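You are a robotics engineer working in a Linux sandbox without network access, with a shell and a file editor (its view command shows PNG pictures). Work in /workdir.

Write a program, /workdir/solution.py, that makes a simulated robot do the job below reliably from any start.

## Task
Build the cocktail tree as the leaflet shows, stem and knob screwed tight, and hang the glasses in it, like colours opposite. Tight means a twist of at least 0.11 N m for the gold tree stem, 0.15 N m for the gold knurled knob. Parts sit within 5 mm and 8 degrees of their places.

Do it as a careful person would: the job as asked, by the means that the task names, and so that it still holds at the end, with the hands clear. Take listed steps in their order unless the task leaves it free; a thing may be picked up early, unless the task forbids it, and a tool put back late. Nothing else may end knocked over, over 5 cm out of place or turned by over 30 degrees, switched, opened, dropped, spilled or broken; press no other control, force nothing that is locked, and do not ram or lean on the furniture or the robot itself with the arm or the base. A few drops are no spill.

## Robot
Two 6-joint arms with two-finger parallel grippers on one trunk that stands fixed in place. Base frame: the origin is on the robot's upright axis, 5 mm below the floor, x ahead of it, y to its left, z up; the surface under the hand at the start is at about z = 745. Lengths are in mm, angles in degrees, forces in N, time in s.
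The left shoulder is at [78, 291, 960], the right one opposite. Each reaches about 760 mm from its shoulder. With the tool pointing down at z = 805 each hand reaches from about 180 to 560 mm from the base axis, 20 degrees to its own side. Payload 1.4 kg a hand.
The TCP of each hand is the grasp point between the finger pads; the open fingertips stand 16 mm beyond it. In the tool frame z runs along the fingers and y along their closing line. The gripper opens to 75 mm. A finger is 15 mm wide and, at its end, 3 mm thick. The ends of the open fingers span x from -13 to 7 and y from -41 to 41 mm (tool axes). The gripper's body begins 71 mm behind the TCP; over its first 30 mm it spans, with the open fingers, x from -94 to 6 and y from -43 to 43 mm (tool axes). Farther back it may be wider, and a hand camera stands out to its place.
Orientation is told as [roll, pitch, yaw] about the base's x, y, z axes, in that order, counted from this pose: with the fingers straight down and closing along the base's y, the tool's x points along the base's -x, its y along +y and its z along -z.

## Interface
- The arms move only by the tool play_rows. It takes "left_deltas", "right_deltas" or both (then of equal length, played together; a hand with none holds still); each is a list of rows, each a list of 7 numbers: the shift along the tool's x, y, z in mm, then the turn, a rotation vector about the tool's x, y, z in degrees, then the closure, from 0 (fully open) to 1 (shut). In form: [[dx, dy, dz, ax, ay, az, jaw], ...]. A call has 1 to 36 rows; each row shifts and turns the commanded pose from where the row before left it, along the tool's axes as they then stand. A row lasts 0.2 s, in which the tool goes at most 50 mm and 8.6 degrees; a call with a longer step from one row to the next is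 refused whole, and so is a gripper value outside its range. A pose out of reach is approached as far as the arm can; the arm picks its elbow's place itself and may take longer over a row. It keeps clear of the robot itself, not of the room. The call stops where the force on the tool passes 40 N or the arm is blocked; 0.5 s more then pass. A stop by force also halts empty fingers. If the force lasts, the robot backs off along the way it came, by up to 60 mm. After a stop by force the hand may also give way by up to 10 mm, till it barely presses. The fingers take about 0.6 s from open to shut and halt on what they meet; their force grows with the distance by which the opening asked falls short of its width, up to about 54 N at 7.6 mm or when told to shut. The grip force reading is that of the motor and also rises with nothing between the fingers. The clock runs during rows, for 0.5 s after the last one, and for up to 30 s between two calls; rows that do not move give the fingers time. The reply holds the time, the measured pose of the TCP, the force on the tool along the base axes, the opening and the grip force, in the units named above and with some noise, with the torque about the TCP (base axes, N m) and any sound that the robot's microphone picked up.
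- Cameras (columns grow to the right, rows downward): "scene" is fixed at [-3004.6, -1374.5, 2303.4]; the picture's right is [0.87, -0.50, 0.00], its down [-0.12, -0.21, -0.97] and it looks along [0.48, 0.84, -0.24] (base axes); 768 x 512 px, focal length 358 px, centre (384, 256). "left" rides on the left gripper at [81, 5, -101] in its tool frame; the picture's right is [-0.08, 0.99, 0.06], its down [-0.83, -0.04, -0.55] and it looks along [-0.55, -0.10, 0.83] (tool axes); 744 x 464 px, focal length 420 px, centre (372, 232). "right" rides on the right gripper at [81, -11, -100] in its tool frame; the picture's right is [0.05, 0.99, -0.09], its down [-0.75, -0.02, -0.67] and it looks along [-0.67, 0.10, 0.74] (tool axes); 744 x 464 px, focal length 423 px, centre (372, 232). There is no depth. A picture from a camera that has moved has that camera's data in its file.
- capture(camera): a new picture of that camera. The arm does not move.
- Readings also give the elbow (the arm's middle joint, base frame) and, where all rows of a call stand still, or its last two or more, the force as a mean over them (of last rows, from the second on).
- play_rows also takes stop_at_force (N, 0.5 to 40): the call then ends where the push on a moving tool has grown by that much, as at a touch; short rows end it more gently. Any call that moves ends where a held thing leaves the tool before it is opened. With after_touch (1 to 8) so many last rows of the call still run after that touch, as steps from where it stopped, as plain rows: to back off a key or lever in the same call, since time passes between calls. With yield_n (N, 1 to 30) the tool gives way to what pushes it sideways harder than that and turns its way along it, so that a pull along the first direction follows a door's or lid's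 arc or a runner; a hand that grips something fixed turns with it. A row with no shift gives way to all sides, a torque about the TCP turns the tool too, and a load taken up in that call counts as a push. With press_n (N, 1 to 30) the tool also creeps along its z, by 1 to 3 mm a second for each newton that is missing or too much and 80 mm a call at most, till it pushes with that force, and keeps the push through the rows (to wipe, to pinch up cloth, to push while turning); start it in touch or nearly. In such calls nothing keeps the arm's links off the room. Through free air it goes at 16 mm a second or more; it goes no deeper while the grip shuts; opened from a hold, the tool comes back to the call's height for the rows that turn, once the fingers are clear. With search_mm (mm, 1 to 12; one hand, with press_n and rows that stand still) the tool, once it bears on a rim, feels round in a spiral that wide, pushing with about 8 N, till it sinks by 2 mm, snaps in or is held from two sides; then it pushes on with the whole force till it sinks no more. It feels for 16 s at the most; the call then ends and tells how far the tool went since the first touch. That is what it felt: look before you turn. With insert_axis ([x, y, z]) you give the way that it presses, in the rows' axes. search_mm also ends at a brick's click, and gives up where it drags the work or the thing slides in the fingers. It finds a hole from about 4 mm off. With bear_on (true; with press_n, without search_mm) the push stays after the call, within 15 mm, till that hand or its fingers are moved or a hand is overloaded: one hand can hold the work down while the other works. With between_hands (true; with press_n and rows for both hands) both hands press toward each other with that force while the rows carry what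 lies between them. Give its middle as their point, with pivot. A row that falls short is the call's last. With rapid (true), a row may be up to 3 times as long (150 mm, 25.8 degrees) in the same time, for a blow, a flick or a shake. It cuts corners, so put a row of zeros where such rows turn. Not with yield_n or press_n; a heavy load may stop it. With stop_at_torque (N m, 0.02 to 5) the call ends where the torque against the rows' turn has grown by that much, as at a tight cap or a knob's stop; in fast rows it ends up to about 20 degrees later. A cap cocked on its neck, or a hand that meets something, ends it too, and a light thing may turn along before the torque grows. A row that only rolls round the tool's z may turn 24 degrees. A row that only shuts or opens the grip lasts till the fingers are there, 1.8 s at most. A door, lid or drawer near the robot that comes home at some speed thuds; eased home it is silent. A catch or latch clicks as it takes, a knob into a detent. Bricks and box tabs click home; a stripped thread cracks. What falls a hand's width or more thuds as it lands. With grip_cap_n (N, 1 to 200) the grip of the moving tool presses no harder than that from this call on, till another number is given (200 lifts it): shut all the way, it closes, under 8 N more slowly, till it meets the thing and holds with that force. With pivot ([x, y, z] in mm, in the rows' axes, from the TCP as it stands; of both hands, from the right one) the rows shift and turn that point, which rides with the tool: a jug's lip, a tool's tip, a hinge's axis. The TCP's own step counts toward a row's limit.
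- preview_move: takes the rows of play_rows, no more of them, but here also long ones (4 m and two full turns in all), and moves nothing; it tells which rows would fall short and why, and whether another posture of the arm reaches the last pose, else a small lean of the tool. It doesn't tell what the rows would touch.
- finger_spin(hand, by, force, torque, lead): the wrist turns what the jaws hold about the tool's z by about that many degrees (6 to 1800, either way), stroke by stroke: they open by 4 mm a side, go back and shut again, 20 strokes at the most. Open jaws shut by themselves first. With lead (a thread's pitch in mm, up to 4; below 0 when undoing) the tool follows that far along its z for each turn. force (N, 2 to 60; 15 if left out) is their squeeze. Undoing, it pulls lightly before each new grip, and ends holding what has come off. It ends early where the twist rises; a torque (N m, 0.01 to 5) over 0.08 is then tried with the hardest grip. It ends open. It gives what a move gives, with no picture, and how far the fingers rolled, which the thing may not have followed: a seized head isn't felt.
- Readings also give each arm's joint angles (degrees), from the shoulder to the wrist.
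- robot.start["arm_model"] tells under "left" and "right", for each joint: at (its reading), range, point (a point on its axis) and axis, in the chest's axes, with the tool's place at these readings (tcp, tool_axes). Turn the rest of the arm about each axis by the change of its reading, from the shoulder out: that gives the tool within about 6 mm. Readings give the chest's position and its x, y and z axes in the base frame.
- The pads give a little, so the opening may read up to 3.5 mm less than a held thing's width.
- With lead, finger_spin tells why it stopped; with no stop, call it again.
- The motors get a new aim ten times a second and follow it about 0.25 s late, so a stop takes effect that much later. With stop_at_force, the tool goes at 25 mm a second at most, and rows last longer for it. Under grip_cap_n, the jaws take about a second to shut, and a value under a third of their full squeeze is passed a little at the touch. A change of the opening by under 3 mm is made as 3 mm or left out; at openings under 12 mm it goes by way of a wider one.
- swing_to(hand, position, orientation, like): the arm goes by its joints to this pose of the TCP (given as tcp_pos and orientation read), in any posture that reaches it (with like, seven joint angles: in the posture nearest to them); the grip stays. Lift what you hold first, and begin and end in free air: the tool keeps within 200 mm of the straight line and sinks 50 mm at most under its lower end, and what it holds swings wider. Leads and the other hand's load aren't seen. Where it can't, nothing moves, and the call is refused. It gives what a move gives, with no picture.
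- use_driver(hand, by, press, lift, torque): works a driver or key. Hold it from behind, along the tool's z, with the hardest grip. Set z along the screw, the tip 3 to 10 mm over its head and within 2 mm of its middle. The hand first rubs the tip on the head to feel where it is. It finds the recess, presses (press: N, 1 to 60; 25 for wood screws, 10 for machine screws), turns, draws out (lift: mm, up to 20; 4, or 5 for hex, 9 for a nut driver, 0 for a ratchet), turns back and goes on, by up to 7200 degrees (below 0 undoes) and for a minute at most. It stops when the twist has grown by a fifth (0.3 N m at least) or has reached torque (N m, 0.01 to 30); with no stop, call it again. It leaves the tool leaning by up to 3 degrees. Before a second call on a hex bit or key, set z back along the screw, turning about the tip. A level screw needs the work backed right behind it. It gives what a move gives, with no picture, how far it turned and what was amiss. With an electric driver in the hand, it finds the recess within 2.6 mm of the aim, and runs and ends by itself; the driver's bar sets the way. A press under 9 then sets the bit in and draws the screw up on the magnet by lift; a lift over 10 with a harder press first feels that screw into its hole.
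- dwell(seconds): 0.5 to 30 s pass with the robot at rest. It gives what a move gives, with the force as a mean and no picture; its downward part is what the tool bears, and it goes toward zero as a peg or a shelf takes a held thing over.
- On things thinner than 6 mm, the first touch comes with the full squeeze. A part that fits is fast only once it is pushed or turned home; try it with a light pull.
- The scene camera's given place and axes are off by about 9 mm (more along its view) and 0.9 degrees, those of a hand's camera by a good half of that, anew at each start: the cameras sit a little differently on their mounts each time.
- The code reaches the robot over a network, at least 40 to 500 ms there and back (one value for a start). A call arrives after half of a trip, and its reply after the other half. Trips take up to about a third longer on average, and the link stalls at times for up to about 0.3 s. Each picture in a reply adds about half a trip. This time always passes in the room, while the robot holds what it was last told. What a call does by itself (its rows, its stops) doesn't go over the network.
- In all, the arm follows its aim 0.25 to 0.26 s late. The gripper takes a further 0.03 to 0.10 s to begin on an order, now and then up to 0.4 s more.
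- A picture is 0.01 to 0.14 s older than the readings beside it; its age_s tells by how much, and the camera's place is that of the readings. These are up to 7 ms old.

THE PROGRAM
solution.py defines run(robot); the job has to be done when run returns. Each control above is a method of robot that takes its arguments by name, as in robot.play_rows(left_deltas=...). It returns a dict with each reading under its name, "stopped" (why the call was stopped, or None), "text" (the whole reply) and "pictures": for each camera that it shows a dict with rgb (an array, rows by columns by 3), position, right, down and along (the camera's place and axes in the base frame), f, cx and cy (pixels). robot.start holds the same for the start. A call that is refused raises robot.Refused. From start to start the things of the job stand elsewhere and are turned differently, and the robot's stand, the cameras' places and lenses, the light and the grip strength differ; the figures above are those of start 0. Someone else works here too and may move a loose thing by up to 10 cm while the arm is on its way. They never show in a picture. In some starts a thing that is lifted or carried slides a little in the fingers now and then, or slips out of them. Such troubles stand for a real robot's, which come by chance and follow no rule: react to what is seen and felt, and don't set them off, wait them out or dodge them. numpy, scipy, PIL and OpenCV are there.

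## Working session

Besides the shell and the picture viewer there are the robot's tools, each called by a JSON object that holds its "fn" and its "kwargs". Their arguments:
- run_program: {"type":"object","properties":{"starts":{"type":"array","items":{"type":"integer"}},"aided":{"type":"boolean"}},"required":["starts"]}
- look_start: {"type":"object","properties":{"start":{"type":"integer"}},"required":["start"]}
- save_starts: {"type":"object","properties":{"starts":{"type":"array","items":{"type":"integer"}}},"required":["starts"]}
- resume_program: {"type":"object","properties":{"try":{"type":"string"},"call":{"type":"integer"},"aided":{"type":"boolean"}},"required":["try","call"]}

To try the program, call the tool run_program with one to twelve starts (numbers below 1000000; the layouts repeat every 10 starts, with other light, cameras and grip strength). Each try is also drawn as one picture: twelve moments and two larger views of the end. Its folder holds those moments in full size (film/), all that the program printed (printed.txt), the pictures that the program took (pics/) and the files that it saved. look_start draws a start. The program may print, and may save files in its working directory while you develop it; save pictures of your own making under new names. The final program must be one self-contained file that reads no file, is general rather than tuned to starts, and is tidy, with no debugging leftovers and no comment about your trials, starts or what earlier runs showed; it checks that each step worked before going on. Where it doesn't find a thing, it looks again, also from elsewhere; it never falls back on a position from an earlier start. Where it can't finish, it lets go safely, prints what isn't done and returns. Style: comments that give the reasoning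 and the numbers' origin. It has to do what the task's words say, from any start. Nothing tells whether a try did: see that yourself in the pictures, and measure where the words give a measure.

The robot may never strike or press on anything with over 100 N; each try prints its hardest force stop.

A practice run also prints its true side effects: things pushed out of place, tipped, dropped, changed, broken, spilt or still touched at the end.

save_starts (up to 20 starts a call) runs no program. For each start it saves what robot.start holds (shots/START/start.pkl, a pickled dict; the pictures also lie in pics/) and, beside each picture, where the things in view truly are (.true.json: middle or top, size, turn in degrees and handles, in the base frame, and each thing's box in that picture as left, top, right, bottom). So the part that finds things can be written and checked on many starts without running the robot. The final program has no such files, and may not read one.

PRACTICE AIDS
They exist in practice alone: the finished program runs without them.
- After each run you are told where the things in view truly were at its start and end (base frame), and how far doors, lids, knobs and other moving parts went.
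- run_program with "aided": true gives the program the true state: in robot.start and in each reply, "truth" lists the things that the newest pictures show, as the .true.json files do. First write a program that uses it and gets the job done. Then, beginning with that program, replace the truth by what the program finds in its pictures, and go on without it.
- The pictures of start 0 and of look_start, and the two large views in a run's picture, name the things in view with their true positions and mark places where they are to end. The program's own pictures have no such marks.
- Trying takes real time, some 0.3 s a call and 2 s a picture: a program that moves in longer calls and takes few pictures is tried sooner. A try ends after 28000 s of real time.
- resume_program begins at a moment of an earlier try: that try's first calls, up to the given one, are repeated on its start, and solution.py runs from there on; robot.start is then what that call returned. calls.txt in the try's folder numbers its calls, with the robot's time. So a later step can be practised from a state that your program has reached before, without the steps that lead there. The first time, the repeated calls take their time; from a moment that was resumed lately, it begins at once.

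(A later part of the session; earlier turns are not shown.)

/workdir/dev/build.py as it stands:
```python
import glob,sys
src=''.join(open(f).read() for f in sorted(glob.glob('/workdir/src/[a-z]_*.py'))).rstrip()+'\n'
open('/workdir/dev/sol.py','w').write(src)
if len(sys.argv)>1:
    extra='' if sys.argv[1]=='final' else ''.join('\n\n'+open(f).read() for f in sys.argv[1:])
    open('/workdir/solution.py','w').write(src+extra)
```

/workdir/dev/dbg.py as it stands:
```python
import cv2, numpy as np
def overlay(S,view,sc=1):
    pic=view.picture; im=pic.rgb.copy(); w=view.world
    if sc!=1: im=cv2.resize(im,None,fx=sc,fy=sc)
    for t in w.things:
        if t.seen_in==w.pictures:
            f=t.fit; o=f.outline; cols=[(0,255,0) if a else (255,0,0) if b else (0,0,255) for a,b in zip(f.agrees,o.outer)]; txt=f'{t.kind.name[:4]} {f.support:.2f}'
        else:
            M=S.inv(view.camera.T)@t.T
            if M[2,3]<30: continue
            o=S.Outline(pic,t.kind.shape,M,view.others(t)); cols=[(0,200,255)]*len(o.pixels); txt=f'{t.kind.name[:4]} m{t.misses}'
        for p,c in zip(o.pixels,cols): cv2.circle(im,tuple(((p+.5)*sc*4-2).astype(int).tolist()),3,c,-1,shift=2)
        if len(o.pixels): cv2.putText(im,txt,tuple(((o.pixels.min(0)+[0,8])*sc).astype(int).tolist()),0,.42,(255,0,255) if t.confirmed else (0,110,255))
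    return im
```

```bash
cd /workdir; cat src/j_build.py
```

```text
# ======================================================================================================
# Building the tree
# ======================================================================================================

CROWN = Shape().add_turned([(130, 160), (130, 240)], GOLD).add_turned([(30, 0), (30, 160)], GOLD)  # a finished tree
SLOTS = [("stem", 0), ("hub", 0), ("knob", 0), *itertools.product(("branch", "glass"), range(4))]
DRAG = 110  # the stud creeps out of the fingertips under the pull, so they take it anew after this far
PATIENCE = 30  # steps for one slot; a failed one counts twice

# For each loose fit: how far above its seat the part meets its pin or hole, and how well it has to be aimed.
FITS = {"hub": (STEM_LENGTH - COLLAR_TOP, 1.0), "branch": (PEG_LENGTH, 0.6), "glass": (GLASS_SINKS, 1.5)}

# A screwed part meets its stud `entry` above its seat and rests on the thread `thread` above it. It is pinched
# `head` above its base, where it is `width` wide. With `grip` (N) the pads slip at about 0.35 N m, well above
# the task's `tight`, and so guard the thread.
Screw = collections.namedtuple("Screw", "entry thread lead head width grip tight")
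SCREWS = {STEM: Screw(11, 5, 1.25, 119, 36, 18, 0.11), KNOB: Screw(10, 5.5, 0.9, 28, 22.2, 200, 0.15)}
TWIST_MARGIN = 0.08  # N m; four times the scatter of a mean of three readings


class Builder(Handler):
    def __init__(self, robot):
        super().__init__(robot)
        self.tree, self.site, self.screwer, self.sought, self.faults = {}, None, None, set(), []

    @property
    def foot(self):
        return self.world.loose(FOOT)[0]

    # ---- the building site

    def fence_in(self):
        """Everything needed lies in the hull of the parts and the robot; the leaflet stands somewhere behind it."""
        points = [apply(t.T, t.kind.skin) for t in self.world.loose()] + [box((0, 330), (-650, 650), [0])]
        edges = ConvexHull(np.vstack(points)[:, :2]).equations
        self.world.fence = edges[edges[:, 0] > 0.4] - [0, 0, 45]

    def choose_site(self):
        """A hand can point straight down at the knob only about 400 mm from its arm's base: the foot goes there."""
        world, start = self.world, self.foot.T[:3, 3]
        grid = box(range(290, 540, 10), range(-560, 561, 15), [world.height])
        way = grid - start
        cost = np.interp(norm(way, axis=1), (0, 14, 15, 1200), (0, 0.2, 2.5, 22))
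        cost += np.clip(100 - world.table_margin(grid), 0, None) / 10
        cost[world.table_margin(grid) < 55] = np.inf
        for thing in world.loose():
            if thing.kind is not FOOT:
                offsets = (apply(thing.T, thing.kind.bulk[::15]) - start) * [1, 1, 0]
                along = np.clip(offsets @ way.T / (norm(way, axis=1) ** 2 + 1), 0, 1)
                gaps = np.where(along > 0, norm(offsets[:, None] - along[..., None] * way, axis=-1), np.inf).min(0) - 90
                # The rest has to stay where it is; parts can be moved aside.
                cost += 100 * (gaps < 8) + (gaps < 30) if thing.kind is REST else 2.0 * (gaps < 15)
        costs = [cost + np.interp(norm((grid - arm.base)[:, :2], axis=1), (280, 350, 390, 420, 470, 480),
                                  (30, 0, 0, 2, 12, 1000)) for arm in self.arms]
        a, index = np.unravel_index(np.argmin(costs), (2, len(grid)))
        self.screwer, self.site = self.arms[a], grid[index]
        world.reserved = [(self.site, 150)] + [(at, 105) for at in np.linspace(start, self.site, 8)]

    def in_the_way(self):
        """The parts that lie in the foot's path or, once it has arrived, that the growing tree would cut off."""
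        world, start = self.world, self.foot.T[:3, 3]
        way = (self.site - start) * [1, 1, 0]
        for thing in sorted(world.loose(*PARTS), key=world.remoteness):
            offsets = (apply(thing.T, thing.kind.skin) - start) * [1, 1, 0]
            along = np.clip(offsets @ way / (way @ way + 1), 0, 1)
            if norm(way) > 15 and (norm(offsets - np.outer(along, way), axis=1)[along > 0] < 102).any():
                yield thing
            elif norm(way) <= 15 and thing.kind is not STEM and not self.in_reach(thing, thing.T):
                yield thing

    def best_grasp(self, thing, T, crowned):
        """(cost, arm, tool) for the thing at T if no other loose part were there, but perhaps the finished tree."""
        best = (np.inf,)
        for arm in self.arms:
            obstacles = Obstacles(self.world, arm, self.world.loose(*PARTS) + [thing], other_arm=False)
            obstacles.bodies += [(CROWN, pose(p=self.site), 5)] * crowned
            grasps, costs = taking(obstacles, thing.kind, squared_up(thing.kind, T))
            tool = squared_up(thing.kind, T) @ grasps.tools[np.unravel_index(costs.argmin(), costs.shape)]
            best = min(best, (costs.min(), arm, tool), key=lambda entry: entry[0])
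        return best

    def in_reach(self, thing, T):
        return self.best_grasp(thing, T, True)[0] < 4

    def set_aside(self, thing):
        def places():
            stops = table_stops(self.world, thing)
            for stop in stops:  # a part that is left the wrong way up will have to be moved once more
                stop.cost, stop.suits = 0.9 * MOVE_COST * (stop.rest[2, 2] < 0.9), functools.partial(self.in_reach, thing)
            return [stop for stop in stops if norm(apply(stop.rest, thing.kind.shape.middle) - origin) > 40]

        origin = thing.middle
        arm, stop, tool = self.fetch(thing, places, self.arms, "")
        self.put_down(arm, stop, tool)

    def make_way(self, thing, asking=()):
        """Helps a part for which no chain of picks and puts is found."""
        if thing.parent in self.arms:
            return self.lay_down(thing.parent)
        believed = thing.T
        self.look_anew(thing)
        if thing.misses or norm(step_between(believed, thing.T)) > 5:
            return None
        cost, *grasp = self.best_grasp(thing, thing.T, False)
        if np.isfinite(cost):
            arm, tool = grasp
            for other in self.world.loose(*PARTS):
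                alone = Obstacles(self.world, arm, other_arm=False, slack=100)
                alone.bodies = [(other.kind.shape, other.T, 0)]
                if other not in (thing, *asking) and alone.of_postures(arm.joints_for(tool)[None], 60)[0] < 8:
                    try:
                        return self.set_aside(other)
                    except NoWay:
                        return self.make_way(other, (thing, *asking))
            self.pick(arm, thing, GRASPS[thing.kind].cost[:, None])  # it can be taken, but not left in a known pose
            return self.lay_down(arm)
        return self.draw_nearer(thing)

    def draw_foot(self):
        """Slides the foot, which is too heavy to lift, to the site by its stud."""
        world, foot, grasps = self.world, self.foot, GRASPS[FOOT]
        best = (np.inf,)
        for arm, share in itertools.product(self.arms, (1, 0.6, 0.3)):
            end = shifted(foot.T, share * (self.site - foot.T[:3, 3]) * [1, 1, 0])
            obstacles = Obstacles(world, arm, [foot], other_arm=False)
            onward = grasp_costs(obstacles, grasps, end) + grasps.cost[:, None] + 20 * (1 - share)
            total = (onward + grasp_costs(obstacles, grasps, foot.T)).min()
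            best = min(best, (total, arm, onward, end), key=lambda entry: entry[0])
        if np.isinf(best[0]):
            raise Trouble("the foot's stud is out of reach")
        _, arm, onward, end = best
        self.approach(arm, foot, onward)
        self.shut(arm, grasps.force)
        begin = arm.T
        way = end[:3, 3] - foot.T[:3, 3]
        goal = begin[:3, 3] + way + 6 * unit(way)  # under this pull the hand is read some 6 mm ahead of where it is
        # The joints are so soft that the aim runs 50 mm or more ahead before the foot follows.
        for _ in range(12 + int(norm(way) / 8)):
            drawn, left = (arm.T - begin)[:3, 3] * [1, 1, 0], goal - arm.T[:3, 3]
            if left @ unit(way) < 3 or norm(drawn) > DRAG or norm(step_between(arm.read, arm.aim)[:3]) > 130:
                break
            step = unit(left * [1, 1, 0]) * np.clip(norm(left), 8, 24) + Z * (left[2] - 0.5)
            if self.play(arm, [shifted(arm.aim, step * k / 4) for k in (1, 2, 3, 4)])["stopped"] or arm.opening < 3:
                break
        world.shove(foot, drawn, 3 if arm.opening > 3 else 20)
        self.relax(arm)
        self.withdraw(arm, grasps.width[0])
        self.look(arm)

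    # ---- fitting parts

    def seat(self, slot):
        """The thing that carries a slot of the tree, and the slot's pose on it."""
        name, k = slot
        if name == "stem":
            return self.foot, pose(p=Z * BOSS_TOP)
        stem = self.tree["stem", 0]
        if name == "hub":  # with a corner toward the arm, no branch points straight at it or away from it
            outward = (stem.T[:3, 3] - self.screwer.base) * [1, 1, 0]
            return stem, pose(frame(Z, stem.T[:3, :3].T @ outward) @ rot(45 * Z), Z * COLLAR_TOP)
        if name == "knob":
            return stem, pose(p=Z * (COLLAR_TOP + HUB_HEIGHT))
        if name == "branch":
            return self.tree["hub", 0], pose(rot(90 * k * Z)) @ pose(p=(SOCKET_RADIUS, 0, HUB_HEIGHT))
        return self.tree["branch", k], pose(p=RING_MIDDLE - Z * GLASS_SINKS)

    def place_of(self, slot):
        parent, local = self.seat(slot)
        return parent.T @ local

    def height_over(self, thing, slot):
        return (inv(self.place_of(slot)) @ thing.T)[2, 3]

    def jostle(self, by):
        """Allows for the tree having slid or turned a little under a touch."""
        self.world.shove(self.foot, np.zeros(3), by)
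        if ("hub", 0) in self.tree:
            self.world.loosen(self.tree["hub", 0], spread(0, (0, 0, 2 * by)))

    def is_at(self, thing, slot, height=3.5):
        """Whether a thing stands in a slot, or at most `height` above it. The task allows 5 mm and 8 degrees."""
        off = inv(self.place_of(slot)) @ thing.T
        turn = norm(rotvec(off)) if thing.kind is BRANCH else angle_between(off[:3, 2], Z)
        return norm([*off[:2, 3], off[2, 3] - np.clip(off[2, 3], 0, height - 3.5)]) < 3.5 and turn < 6

    def steer(self, arm, T, within):
        """Brings the load to T. Small turns are left alone, since each one upsets the position again."""
        for _ in range(9):
            load = arm.held.T
            step = step_between(load, self.aligned(arm, arm.T, T) @ arm.held.local)
            while np.isinf(reach_cost(arm.joints_for(nudged(load, step) @ inv(arm.held.local)))) and norm(step[3:]) < 12:
                step[3:] += np.cross(unit((T[:3, 3] - arm.base) * [1, 1, 0]), Z)  # lean outward to reach it
            step[3:] *= norm(step[3:]) > 1.2
            if norm(step[:2]) < within and abs(step[2]) < 1.5 and not step[3:].any():
                break
            step[:3] *= 0.8 if norm(step[:3]) < 3 else 1
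            self.move(arm, nudged(load, step) @ inv(arm.held.local), 6)

    def insert(self, arm, slot, tool, entry, seated, within):
        """Lowers the load onto its seat. It meets its pin or hole `entry` above that, and can sink to `seated`."""
        thing, (parent, _) = arm.held, self.seat(slot)
        self.go(arm, self.hover(arm, tool, up=entry + 12))
        marks = apply(thing.T, thing.kind.skin[thing.kind.skin[:, 2] < 30])
        marks = np.vstack([marks, apply(self.place_of(slot), circle(len(marks)) * 20)])
        expected = self.place_of(slot)
        watcher = self.inspect(marks, (200, 240, 290, 350, 430), (20, 27, 35, 45), [thing, parent])
        for attempt in range(8):
            # If the aim was true and it still does not go in, the pictures are a little off: try all round.
            aside = rot(137 * attempt * Z) @ X * 0.4 * attempt * (attempt > 1)
            for _ in range(3):
                self.check_hold(arm, watcher)
                if norm((self.place_of(slot) - expected)[:3, 3]) > 20 or self.foot.misses and parent.misses:
                    raise Trouble("the tree is not where it was")
                T = shifted(self.place_of(slot), aside + Z * (entry + 3.5))
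                far = norm((T - thing.T)[:2, 3]) > 2 + 2 * within
                self.steer(arm, T, 2 * within if far else within)
                if not far:
                    break
            above = arm.aim
            if self.press_home(arm, slot, entry, seated):
                self.check_hold(arm, watcher)  # before it is let go
                if norm(apply(inv(self.place_of(slot)), thing.T[:3, 3]) - Z * seated) < 4:
                    return watcher
            self.freely(arm, [nudged(arm.aim, step_between(arm.aim, above) * (k + 1) / 5) for k in range(5)])
            if thing.misses > 4:  # it no longer sits in the fingers as it is believed to
                break
        self.lay_down(arm)  # to be taken afresh
        raise Trouble(f"the {thing.kind.name} does not go onto its seat")

    def press_home(self, arm, slot, entry, seated):
        """Aims below the seat; the arm then presses with about 0.4 N for each mm that it cannot go."""
        def sink(by):
            count = int(by / 3) + 1
            self.freely(arm, [shifted(arm.aim, -Z * by * (k + 1) / count) for k in range(count)])
            return self.height_over(arm.held, slot)

        height = sink(self.height_over(arm.held, slot) - max(seated - 6, entry - 12))
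        self.jostle(0.6)
        entered = max(entry - 3.5, (entry + seated) / 2)
        for radius in (4, 7):  # it stands on the rim; the joints' friction leaves a mm or two of such a circle
            if height > entered:
                self.freely(arm, [shifted(arm.aim, out * radius) for out in circle(10)] + [arm.aim])
                height = self.height_over(arm.held, slot)
        if height > entered:
            return False
        for push in range(4):
            if height < seated + 1.2 and (push or entry - seated < 9):
                return True
            if push:  # rocking frees a part that has wedged
                at = inv(arm.T) @ arm.held.T
                self.freely(arm, [arm.aim @ at @ pose(rot(2.5 * axis)) @ inv(at) for axis in circle(4)] + [arm.aim])
            height = sink(7 if push else min(height - seated + 6, 24))
        return height < seated + 2

    def enter(self, slot, thing, lift=0.0):
        """From now on counts the thing as a part of the tree."""
        parent, local = self.seat(slot)
        if thing.parent in self.arms:
            thing.parent.held = None
        elif thing.kind is HUB:
            local = pose(inv(parent.T) @ thing.T, local[:3, 3])
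        self.world.attach(thing, parent, shifted(local, Z * lift), spread(2, (3, 3, 6)))
        self.tree[slot] = thing

    def verify(self, slot, since):
        """Makes sure, by two pictures later than `since`, that a part sits in its slot; else takes it for loose."""
        world, thing, (_, local) = self.world, self.tree[slot], self.seat(slot)
        for _ in range(4):
            fine = self.is_at(thing, slot)
            if len(thing.seen_from) >= since + 2 + (not fine):
                break
            self.look_anew(thing, elevations=(28, 38, 20, 50))
        if len(thing.seen_from) > since and fine:
            return world.pin(thing, local[:3, 3], {STEM: 0.1, HUB: 0.3, KNOB: 0.3}.get(thing.kind, 1.5))
        del self.tree[slot]
        world.attach(thing, world.table, inv(world.table.T) @ thing.T, spread(3, 4))
        if len(thing.seen_from) == since:
            self.lost_at = thing.middle
            world.forget(thing)
        raise Trouble(f"the {thing.kind.name} does not sit in its place")

    def fit(self, slot, thing, entry, within):
        """Puts the hub, a branch or a glass into its slot."""
        if thing.parent not in self.arms and self.is_at(thing, slot):
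            self.enter(slot, thing)
            return self.verify(slot, len(thing.seen_from))
        arm, _, tool = self.fetch(thing, lambda: [Stop(self.place_of(slot))], self.arms, "seat")
        watcher = self.insert(arm, slot, tool, entry, 0, within)
        since = len(thing.seen_from)
        self.enter(slot, thing)
        self.relax(arm)
        self.withdraw(arm, arm.opening)
        for looker in filter(None, (arm, watcher)):
            self.look(looker)
        return self.verify(slot, since)

    # ---- screwing

    def over_axis(self, arm, T, rolls):
        """Tool poses that pinch T's origin from above at the rolls, leaning outward no more than the reach asks."""
        outward = unit((T[:3, 3] - arm.base) * [1, 1, 0])
        leans = np.array([rot(lean * np.cross(outward, Z)) for lean in np.arange(0, 14, 0.5)])
        R = leans @ np.array([rot(roll * Z) @ frame(-Z, -outward) for roll in rolls])[:, None]
        R = swing(Z, self.foot.T[:3, 2]) @ R
        tools = poses(R, T[:3, 3] - R @ SPIN_PINCH)
        fine = np.isfinite(reach_cost(arm.joints_for(tools)))
        if not fine.any(1).all():
            raise Trouble("the tree is too far away for screwing")
        return tools[np.arange(len(tools)), fine.argmax(1)]

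    def roll_of(self, arm):
        inward = unit((arm.base - arm.T[:3, 3]) * [1, 1, 0])
        return np.arctan2(np.cross(inward, arm.T[:3, 0])[2], inward @ arm.T[:3, 0]) / DEG

    def stroke(self, arm, T, to, step, **options):
        roll = self.roll_of(arm)
        rolls = np.linspace(roll, to, 2 + int(abs(to - roll) / step))
        return self.play(arm, list(Posture(arm, arm.joints_for(self.over_axis(arm, T, rolls))).tool), **options)

    def screw(self, slot, thing, screw):
        """Sets the stem or the knob on its thread and turns it, half a turn for each grip, until it is tight."""
        arm = self.screwer

        def pinch(lift):
            return self.place_of(slot) @ pose(p=Z * (screw.head + lift))

        if thing.parent not in self.arms and self.is_at(thing, slot, screw.thread + 2):
            arm.jaw = 1 - opening_for(screw.width) / 75
            self.go(arm, self.hover(arm, self.over_axis(arm, pinch(3), [85])[0], back=BACK_OFF))
            self.look(arm)
            self.move(arm, self.over_axis(arm, pinch(3), [85])[0], 8)
        else:
            self.fetch(thing, lambda: [Stop(self.place_of(slot))], [arm], "spin")
            tool = self.aligned(arm, self.over_axis(arm, pinch(0), [85])[0], self.place_of(slot))
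            self.insert(arm, slot, tool, screw.entry, screw.thread, 0.8)
            lift = apply(inv(pinch(0)) @ arm.T, SPIN_PINCH)[2]
            self.stroke(arm, pinch(lift - 3), -90, 7)  # the first half turn, with a light push, makes the thread catch
        self.enter(slot, thing, screw.thread)
        idle, grip, tight = [], screw.grip, False
        for stroke in range(1, int(2 * screw.thread / screw.lead) + 9):
            axis = pinch(max(0.0, screw.thread - stroke * screw.lead / 2) + 1)
            self.open(arm, opening_for(screw.width))
            self.stroke(arm, axis, 90, 15, rapid=True)
            self.shut(arm, grip)
            if arm.opening < screw.width - 8:
                break
            twist = self.run_down(arm, axis, idle, screw.tight + TWIST_MARGIN)
            tight = twist > screw.tight + TWIST_MARGIN
            if twist:
                self.relax(arm)
                grip *= 1.5  # if it is not tight yet, the fingers have slipped
            if tight:
                break
        thing.local, since = self.seat(slot)[1], len(thing.seen_from)
        self.withdraw(arm, screw.width)
        self.jostle(4)
        self.look(arm)
        self.verify(slot, since)
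        if not tight:
            self.faults.append(f"the {thing.kind.name} is in its place but was not felt to get tight")

    def run_down(self, arm, axis, idle, enough):
        """One stroke. Returns the lasting twist, beyond the usual one in `idle`, that ended it; else 0."""
        roll, raised = 90, []
        while roll > -88 and len(raised) < 15 and not (len(raised) > 2 and np.mean(raised[-3:]) > enough):
            roll = max(roll - (2 if raised else 20), -90)
            self.stroke(arm, axis, roll, 7.5)
            excess = arm.twist - np.median(idle or [arm.twist])
            if excess > (0.05 if raised else 0.1):  # single readings scatter by 0.03 N m
                raised.append(excess)
            else:
                raised = []
                idle.append(arm.twist)
        return np.mean(raised[-3:]) if len(raised) > 2 else 0

    # ---- the job

    def due(self, free):
        """The next of the free slots in the leaflet's order, and the kinds that may go there."""
        name = free[0][0]
        if name not in ("branch", "glass"):
            return free[0], [kind for kind in KINDS if kind.name == name]
        # The far side comes first, while nothing is in the way.
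        slot = max((s for s in free if s[0] == name),
                   key=lambda s: min(norm(self.place_of(s)[:3, 3] - arm.base) for arm in self.arms))
        if name == "branch":
            return slot, [BRANCH]
        hung = [((k - slot[1]) % 2 == 0, thing.kind) for (name, k), thing in self.tree.items() if name == "glass"]
        return slot, [kind for kind in GLASSES if all(opposite == (other is kind) for opposite, other in hung)]

    def find(self, kinds, in_hand):
        """Searches for whatever has newly gone missing, and in any case for the foot and a part of the kinds."""
        world = self.world

        def at_hand():
            return world.loose(FOOT) and (in_hand or world.loose(*kinds))

        if not at_hand() or set(world.lacking()) - self.sought:
            self.survey(set(KINDS) - self.sought | {FOOT, *kinds}, self.lost_at)
            self.fence_in()
        self.lost_at, self.sought = None, {REST, *world.lacking()}
        if not at_hand():
            raise Trouble(f"the {kinds[0].name if world.loose(FOOT) else 'foot'} is nowhere to be seen")

    def next_step(self, free):
        """Does whatever is due next."""
        world, (slot, kinds) = self.world, self.due(free)
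        held = next((arm.held for arm in self.arms if arm.held), None)
        if held and held.kind not in kinds:
            return self.set_aside(held)
        self.find(kinds, held)
        if slot[0] == "stem":
            self.choose_site()
            for thing in self.in_the_way():
                return self.set_aside(held or thing)
            if norm((self.site - self.foot.T[:3, 3])[:2]) > 15:
                return self.set_aside(held) if held else self.draw_foot()
        self.site = self.foot.T[:3, 3]
        world.reserved = [(self.site, 150)]
        thing = held or min(world.loose(*kinds), key=lambda t: world.remoteness(t) * (not self.is_at(t, slot)))
        if thing.kind in SCREWS:
            return self.screw(slot, thing, SCREWS[thing.kind])
        return self.fit(slot, thing, *FITS[slot[0]])

    def build(self):
        """Works until the tree is done, or until too many steps in a row have not added to it."""
        for arm in self.arms:
            self.world.see(arm, self.robot.start["pictures"][arm.name])
        steps = []
        while len(self.tree) < len(SLOTS) and steps.count(len(self.tree)) < PATIENCE:
            steps.append(len(self.tree))
            try:
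                try:
                    self.next_step([slot for slot in SLOTS if slot not in self.tree])
                except NoWay as trouble:
                    self.make_way(trouble.thing)
            except Trouble as trouble:
                self.setback(trouble)
                steps.append(len(self.tree))

    def setback(self, trouble):
        print(f"Setback: {trouble}.")
        self.call("dwell", seconds=2)  # time for emptied fingers to shut and for a fallen thing to come to rest
        slipped = [self.lost_load(arm) for arm in self.arms]
        if self.attempted is not None and not any(slipped):
            self.world.unlucky.append(self.attempted)

    def finish(self):
        """Lays down whatever is still held, takes the hands clear and tells what is not done."""
        for arm, _ in itertools.product(self.arms, range(3)):
            try:
                if arm.held:
                    self.lay_down(arm)
                self.park(arm)
            except Trouble as trouble:
                self.setback(trouble)
        left = [name for name, k in SLOTS if (name, k) not in self.tree]
        for fault in self.faults + [f"{left.count(name)} x {name} not in the tree" for name in dict.fromkeys(left)]:
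            print(f"Not done: {fault}.")
        if not left and not self.faults:
            print("The tree is built and the glasses hang in it.")


def run(robot):
    builder = Builder(robot)
    builder.build()
    builder.finish()
```

```bash
cd /workdir; cp solution.py dev/devsol.py; cat solution.py; cat dev/har.py; cd dev; python3 build.py final; wc ../solution.py
```

```text
import sys; sys.path.insert(0,'/workdir/dev')
from har import *
alltrace()
def run(robot): drive(robot)
"""dev harness"""
import sys,os,pickle,time,traceback,functools,io
os.environ['OPENBLAS_NUM_THREADS']='1'
import sol as S
from sol import *
from dbg import overlay
cv2.setNumThreads(1)
np.set_printoptions(precision=1,suppress=True,linewidth=200)
LOG=None; N=[0]; CLK=[0]; TRUTH=[None]
def log(*a):
    global LOG
    if LOG is None: LOG=open('dev.txt','w')
    print(f'[{N[0]} {CLK[0]:.0f}]',*a,file=LOG,flush=True)
def say(*a): print(f'[{N[0]}]',*a); log('##',*a)
class P(pickle.Pickler):
    def persistent_id(s,o):
        if isinstance(o,S.Kind): return S.KINDS.index(o)
        if isinstance(o,Wrap): return 'robot'
        if isinstance(o,S.Fit): return 'none'
class U(pickle.Unpickler):
    robot=None
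    def persistent_load(s,i): return s.robot if i=='robot' else None if i=='none' else S.KINDS[i]
def dump(o,p):
    with open(p,'wb') as f: P(f).dump(o)
def load(p,robot=None):
    u=U(open(p,'rb')); u.robot=robot; return u.load()
def checkpoint(rig,tag=''):
    os.makedirs('ck',exist_ok=True); dump(rig,f'ck/{N[0]}.pkl'); log('CHECKPOINT',tag)
class Wrap:
    def __init__(s,robot): s._r=robot; s.start=robot.start; s.Refused=robot.Refused
    def __getattr__(s,name):
        def f(**k):
            r=getattr(s._r,name)(**k); N[0]+=1; CLK[0]=r.get('clock',CLK[0]); s.last=r
            if r.get('truth'): TRUTH[0]=r['truth']
            if name!='capture':
                h=k.get('hand') or ('left' if 'left_deltas' in k else 'right'); rows=k.get(h+'_deltas')
                log(h[0],*([len(rows),np.sum(rows,0)[:6],round(rows[-1][6],2)] if rows else []),{a:b for a,b in k.items() if 'deltas' not in a and a!='hand'} or '','->',np.array(r[h+'_tcp_pos']),np.array(r[h+'_orientation']),'F',np.array(r[h+'_contact_force']),'t',r[h+'_ft_torque'][2],'w',r[h+'_width'],r[h+'_gripper_force'],'STOP '+r['stopped'] if r['stopped'] else '',*[l for l in r['text'].split('\n') if not l.startswith(('left','right','chest','head','clock','truth'))])
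            return r
        return f
_see=S.World.see
def see(s,arm,data):
    os.makedirs('ov',exist_ok=True); n=s.pictures+1
    w,nw=s.white,s.not_white; s.white,s.not_white=w.astype(np.uint8),nw.astype(np.uint8)
    dump((s,arm,{**data,'rgb':cv2.imencode('.png',data['rgb'],[cv2.IMWRITE_PNG_COMPRESSION,1])[1]}),f'ov/{n}.pkl'); s.white,s.not_white=w,nw
    before={t:t.local.copy() for t in s.things}; t0=time.process_time()
    v=_see(s,arm,data)
    cv2.imwrite(f'ov/{n}.jpg',overlay(S,v)[...,::-1],[cv2.IMWRITE_JPEG_QUALITY,92])
    o=[]
    for t in s.things:
        nm=t.kind.name.replace('branch rest','rest')[:4]
        if t not in before: o.append(f'NEW {nm}{t.middle}')
        elif t is arm.held or norm(step_between(before[t],t.local))>4: o.append(f'{"HELD " if t is arm.held else ""}{nm}{step_between(before[t],t.local)}'+(f' s{t.fit.support:.2f}/{t.fit.share:.2f}' if t.seen_in==n else ' unseen'))
        elif t.misses: o.append(f'{nm} m{t.misses}')
    o+=[f'GONE {t.kind.name}' for t in before if t not in s.things]
    log(f'PIC {n} {arm.name[0]} {time.process_time()-t0:.1f}s',sum(t.seen_in==n for t in s.things),'; '.join(o))
    return v
def hook(): S.World.see=see
def trace(cls,*names):
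    for n in names:
        def mk(f,n):
            def g(s,*a,**k):
                log('>>',n,*[x.name if isinstance(x,(Arm,Kind)) else f'{x.kind.name}{x.middle}' if isinstance(x,Thing) else f'stop{x.rest[:3,3]}{x.release[:3,2]}' if isinstance(x,Stop) else x if isinstance(x,np.ndarray) and x.size<4 else '' for x in a]); return f(s,*a,**k)
            return g
        setattr(cls,n,mk(getattr(cls,n),n))
def resume(robot,run,call):
    N[0]=call; return load(f'/workdir/runs/{run}/ck/{call}.pkl',Wrap(robot))
def tr(name): return [(*[int(x) for x in t['centre']],int(t['yaw']),t['tilt']) for t in TRUTH[0] if name in t['name']]
def extra(r): return [l for l in r['text'].split('\n') if not l.startswith(('left','right','chest','head','clock','truth'))]
def alltrace():
    hook(); trace(Handler,'pick','put_down','look_anew','fetch'); trace(Builder,'draw_foot','set_aside','draw_nearer','make_way','lay_down','verify')
    f=Builder.press_home
    def ph(s,arm,slot,*a):
        rel=lambda:np.r_[(inv(s.place_of(slot))@arm.held.T)[:3,3],(inv(s.place_of(slot))@arm.held.T)[:2,2]/DEG]
        b=rel(); r=f(s,arm,slot,*a); log('## press',slot,b,'->',rel(),r); return r
    Builder.press_home=ph
def drive(robot,H=None,most=4):
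    tr_=[]
    ns=Builder.next_step
    def step(s,*a): checkpoint(s); return ns(s,*a)
    Builder.next_step=step
    sb=Builder.setback
    def setback(s,t): log('## TROUBLE',t,[f'{f.name}:{f.lineno}' for f in traceback.extract_tb(t.__traceback__) if 'sol' in f.filename][2:]); print(N[0],end=' '); sb(s,t); tr_.append(len(s.tree)); assert tr_.count(len(s.tree))<most,'enough'
    Builder.setback=setback
    H=H or Builder(Wrap(robot))
    try: H.build(); H.finish()
    except AssertionError: pass
    except Exception: say(traceback.format_exc()[-700:])
    say('END',len(H.tree),'pics',H.world.pictures,'cpu',round(time.process_time()))
  2385  16088 129455 ../solution.py
```

{"fn": "run_program", "kwargs": {"starts": [18,12,42], "aided": false}}

```text
start 18: the program ran to its end; ended at 286 s after 157 calls; force stops 0; side effects: none; picture: runs/024_start18/film.png
truly, at the start (base frame, mm): marble tree foot middle [664.0, 77.0, 768.0], turned -79.0 degrees; walnut hub middle [857.0, -115.0, 761.0], turned 60.0 degrees; gold tree branch middle [619.0, 423.0, 769.0], turned -150.0 degrees; purple cordial glass middle [693.0, -125.0, 785.0], turned -10.0 degrees; gold tree branch middle [766.0, 276.0, 753.0], turned 100.0 degrees; pink cordial glass middle [507.0, -111.0, 785.0], turned 68.0 degrees; gold tree branch middle [486.0, 217.0, 753.0], turned -88.0 degrees; purple cordial glass middle [834.0, -11.0, 785.0], turned 65.0 degrees; gold tree branch middle [659.0, 272.0, 769.0], turned 162.0 degrees; pink cordial glass middle [678.0, -272.0, 785.0], turned 55.0 degrees; gold tree stem middle [901.0, -302.0, 767.0], turned 142.0 degrees; gold knurled knob middle [488.0, 90.0, 759.0], turned -97.0 degrees; beech branch rest middle [624.0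, 393.0, 760.0], turned -67.0 degrees
truly, at the end (base frame, mm): marble tree foot middle [466.0, 196.0, 768.0], turned -16.0 degrees; walnut hub middle [857.0, -115.0, 761.0], turned 60.0 degrees; gold tree branch middle [619.0, 423.0, 769.0], turned -150.0 degrees; purple cordial glass middle [693.0, -125.0, 785.0], turned -10.0 degrees; gold tree branch middle [752.0, 276.0, 753.0], turned 96.0 degrees; pink cordial glass middle [507.0, -111.0, 785.0], turned 68.0 degrees; gold tree branch middle [397.0, 464.0, 753.0], turned 120.0 degrees; purple cordial glass middle [834.0, -11.0, 785.0], turned 65.0 degrees; gold tree branch middle [421.0, -38.0, 753.0], turned 120.0 degrees; pink cordial glass middle [678.0, -272.0, 785.0], turned 55.0 degrees; gold tree stem middle [901.0, -302.0, 767.0], turned 142.0 degrees; gold knurled knob middle [478.0, 584.0, 770.0], turned 152.0 degrees
Setback: the branch is out of reach.
Setback: the branch is out of reach.
Setback: the branch is out of reach.
Setback: the branch is out of reach.
Setback: the branch is out of reach.
Setback: the branch is out of reach.
Setback: the branch is out of reach.
Setback: the branch is out of reach.
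Setback: the branch is out of reach.
Setback: the branch is out of reach.
Setback: the branch is out of reach.
Setback: the branch is out of reach.
Not done: 1 x stem not in the tree.
Not done: 1 x hub not in the tree.
Not done: 1 x knob not in the tree.
Not done: 4 x branch not in the tree.
Not done: 4 x glass not in the tree.

start 12: the program ran to its end; ended at 359 s after 210 calls; force stops 0; side effects: none; picture: runs/024_start12/film.png
truly, at the start (base frame, mm): marble tree foot middle [590.0, -507.0, 767.0], turned -148.0 degrees; walnut hub middle [453.0, -747.0, 759.0], turned -86.0 degrees; gold tree branch middle [842.0, -163.0, 767.0], turned 174.0 degrees; purple cordial glass middle [500.0, -670.0, 783.0], turned -30.0 degrees; gold tree branch middle [475.0, -224.0, 751.0], turned -144.0 degrees; pink cordial glass middle [344.0, -829.0, 783.0], turned -40.0 degrees; gold tree branch middle [438.0, -346.0, 751.0], turned -56.0 degrees; purple cordial glass middle [362.0, -637.0, 783.0], turned -18.0 degrees; gold tree branch middle [797.0, -448.0, 751.0], turned 9.0 degrees; pink cordial glass middle [295.0, -609.0, 783.0], turned 152.0 degrees; gold tree stem middle [270.0, -478.0, 765.0], turned 2.0 degrees; gold knurled knob middle [417.0, -485.0, 758.0], turned 29.0 degrees
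truly, at the end (base frame, mm): marble tree foot middle [394.0, -507.0, 767.0], turned 179.0 degrees; walnut hub middle [598.0, -125.0, 759.0], turned -90.0 degrees; gold tree branch middle [842.0, -163.0, 767.0], turned 174.0 degrees; purple cordial glass middle [500.0, -670.0, 783.0], turned -30.0 degrees; gold tree branch middle [475.0, -224.0, 751.0], turned -144.0 degrees; pink cordial glass middle [344.0, -829.0, 783.0], turned -40.0 degrees; gold tree branch middle [438.0, -346.0, 751.0], turned -56.0 degrees; purple cordial glass middle [357.0, -285.0, 783.0], turned -17.0 degrees; gold tree branch middle [557.0, -306.0, 751.0], turned -61.0 degrees; pink cordial glass middle [295.0, -609.0, 783.0], turned 152.0 degrees; gold tree stem middle [273.0, -736.0, 765.0], turned 120.0 degrees; gold knurled knob middle [239.0, -686.0, 758.0], turned -59.0 degrees
Setback: the branch is out of reach.
Setback: the branch is out of reach.
Setback: the branch is out of reach.
Setback: the branch is out of reach.
Setback: the branch is out of reach.
Setback: the branch is out of reach.
Setback: the branch is out of reach.
Setback: the branch is out of reach.
Setback: the branch is out of reach.
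Setback: the branch is out of reach.
Setback: the branch is out of reach.
Setback: the branch is out of reach.
Not done: 1 x stem not in the tree.
Not done: 1 x hub not in the tree.
Not done: 1 x knob not in the tree.
Not done: 4 x branch not in the tree.
Not done: 4 x glass not in the tree.

start 42: the program ran to its end; ended at 246 s after 150 calls; force stops 0; side effects: none; picture: runs/024_start42/film.png
truly, at the start (base frame, mm): marble tree foot middle [750.0, -161.0, 763.0], turned -148.0 degrees; walnut hub middle [614.0, -402.0, 756.0], turned -86.0 degrees; gold tree branch middle [1003.0, 183.0, 764.0], turned 174.0 degrees; purple cordial glass middle [661.0, -325.0, 780.0], turned -30.0 degrees; gold tree branch middle [636.0, 121.0, 748.0], turned -144.0 degrees; pink cordial glass middle [505.0, -484.0, 780.0], turned -40.0 degrees; gold tree branch middle [599.0, -1.0, 748.0], turned -56.0 degrees; purple cordial glass middle [523.0, -291.0, 780.0], turned -18.0 degrees; gold tree branch middle [958.0, -103.0, 748.0], turned 9.0 degrees; pink cordial glass middle [456.0, -264.0, 780.0], turned 152.0 degrees; gold tree stem middle [431.0, -133.0, 762.0], turned 2.0 degrees; gold knurled knob middle [578.0, -140.0, 754.0], turned 29.0 degrees
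truly, at the end (base frame, mm): marble tree foot middle [417.0, -139.0, 763.0], turned -140.0 degrees; walnut hub middle [614.0, -402.0, 756.0], turned -86.0 degrees; gold tree branch middle [1003.0, 183.0, 764.0], turned 174.0 degrees; purple cordial glass middle [661.0, -325.0, 780.0], turned -30.0 degrees; gold tree branch middle [636.0, 121.0, 748.0], turned -144.0 degrees; pink cordial glass middle [505.0, -484.0, 780.0], turned -40.0 degrees; gold tree branch middle [599.0, -1.0, 748.0], turned -56.0 degrees; purple cordial glass middle [523.0, -291.0, 780.0], turned -18.0 degrees; gold tree branch middle [958.0, -103.0, 748.0], turned 9.0 degrees; pink cordial glass middle [376.0, -485.0, 780.0], turned 153.0 degrees; gold tree stem middle [438.0, -391.0, 761.0], turned -89.0 degrees; gold knurled knob middle [274.0, -349.0, 765.0], turned 47.0 degrees
Setback: the branch is out of reach.
Setback: the branch is out of reach.
Setback: the branch is out of reach.
Setback: the branch is out of reach.
Setback: the branch is out of reach.
Setback: the branch is out of reach.
Setback: the branch is out of reach.
Setback: the branch is out of reach.
Setback: the branch is out of reach.
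Setback: the branch is out of reach.
Setback: the branch is out of reach.
Setback: the branch is out of reach.
Not done: 1 x stem not in the tree.
Not done: 1 x hub not in the tree.
Not done: 1 x knob not in the tree.
Not done: 4 x branch not in the tree.
Not done: 4 x glass not in the tree.
```

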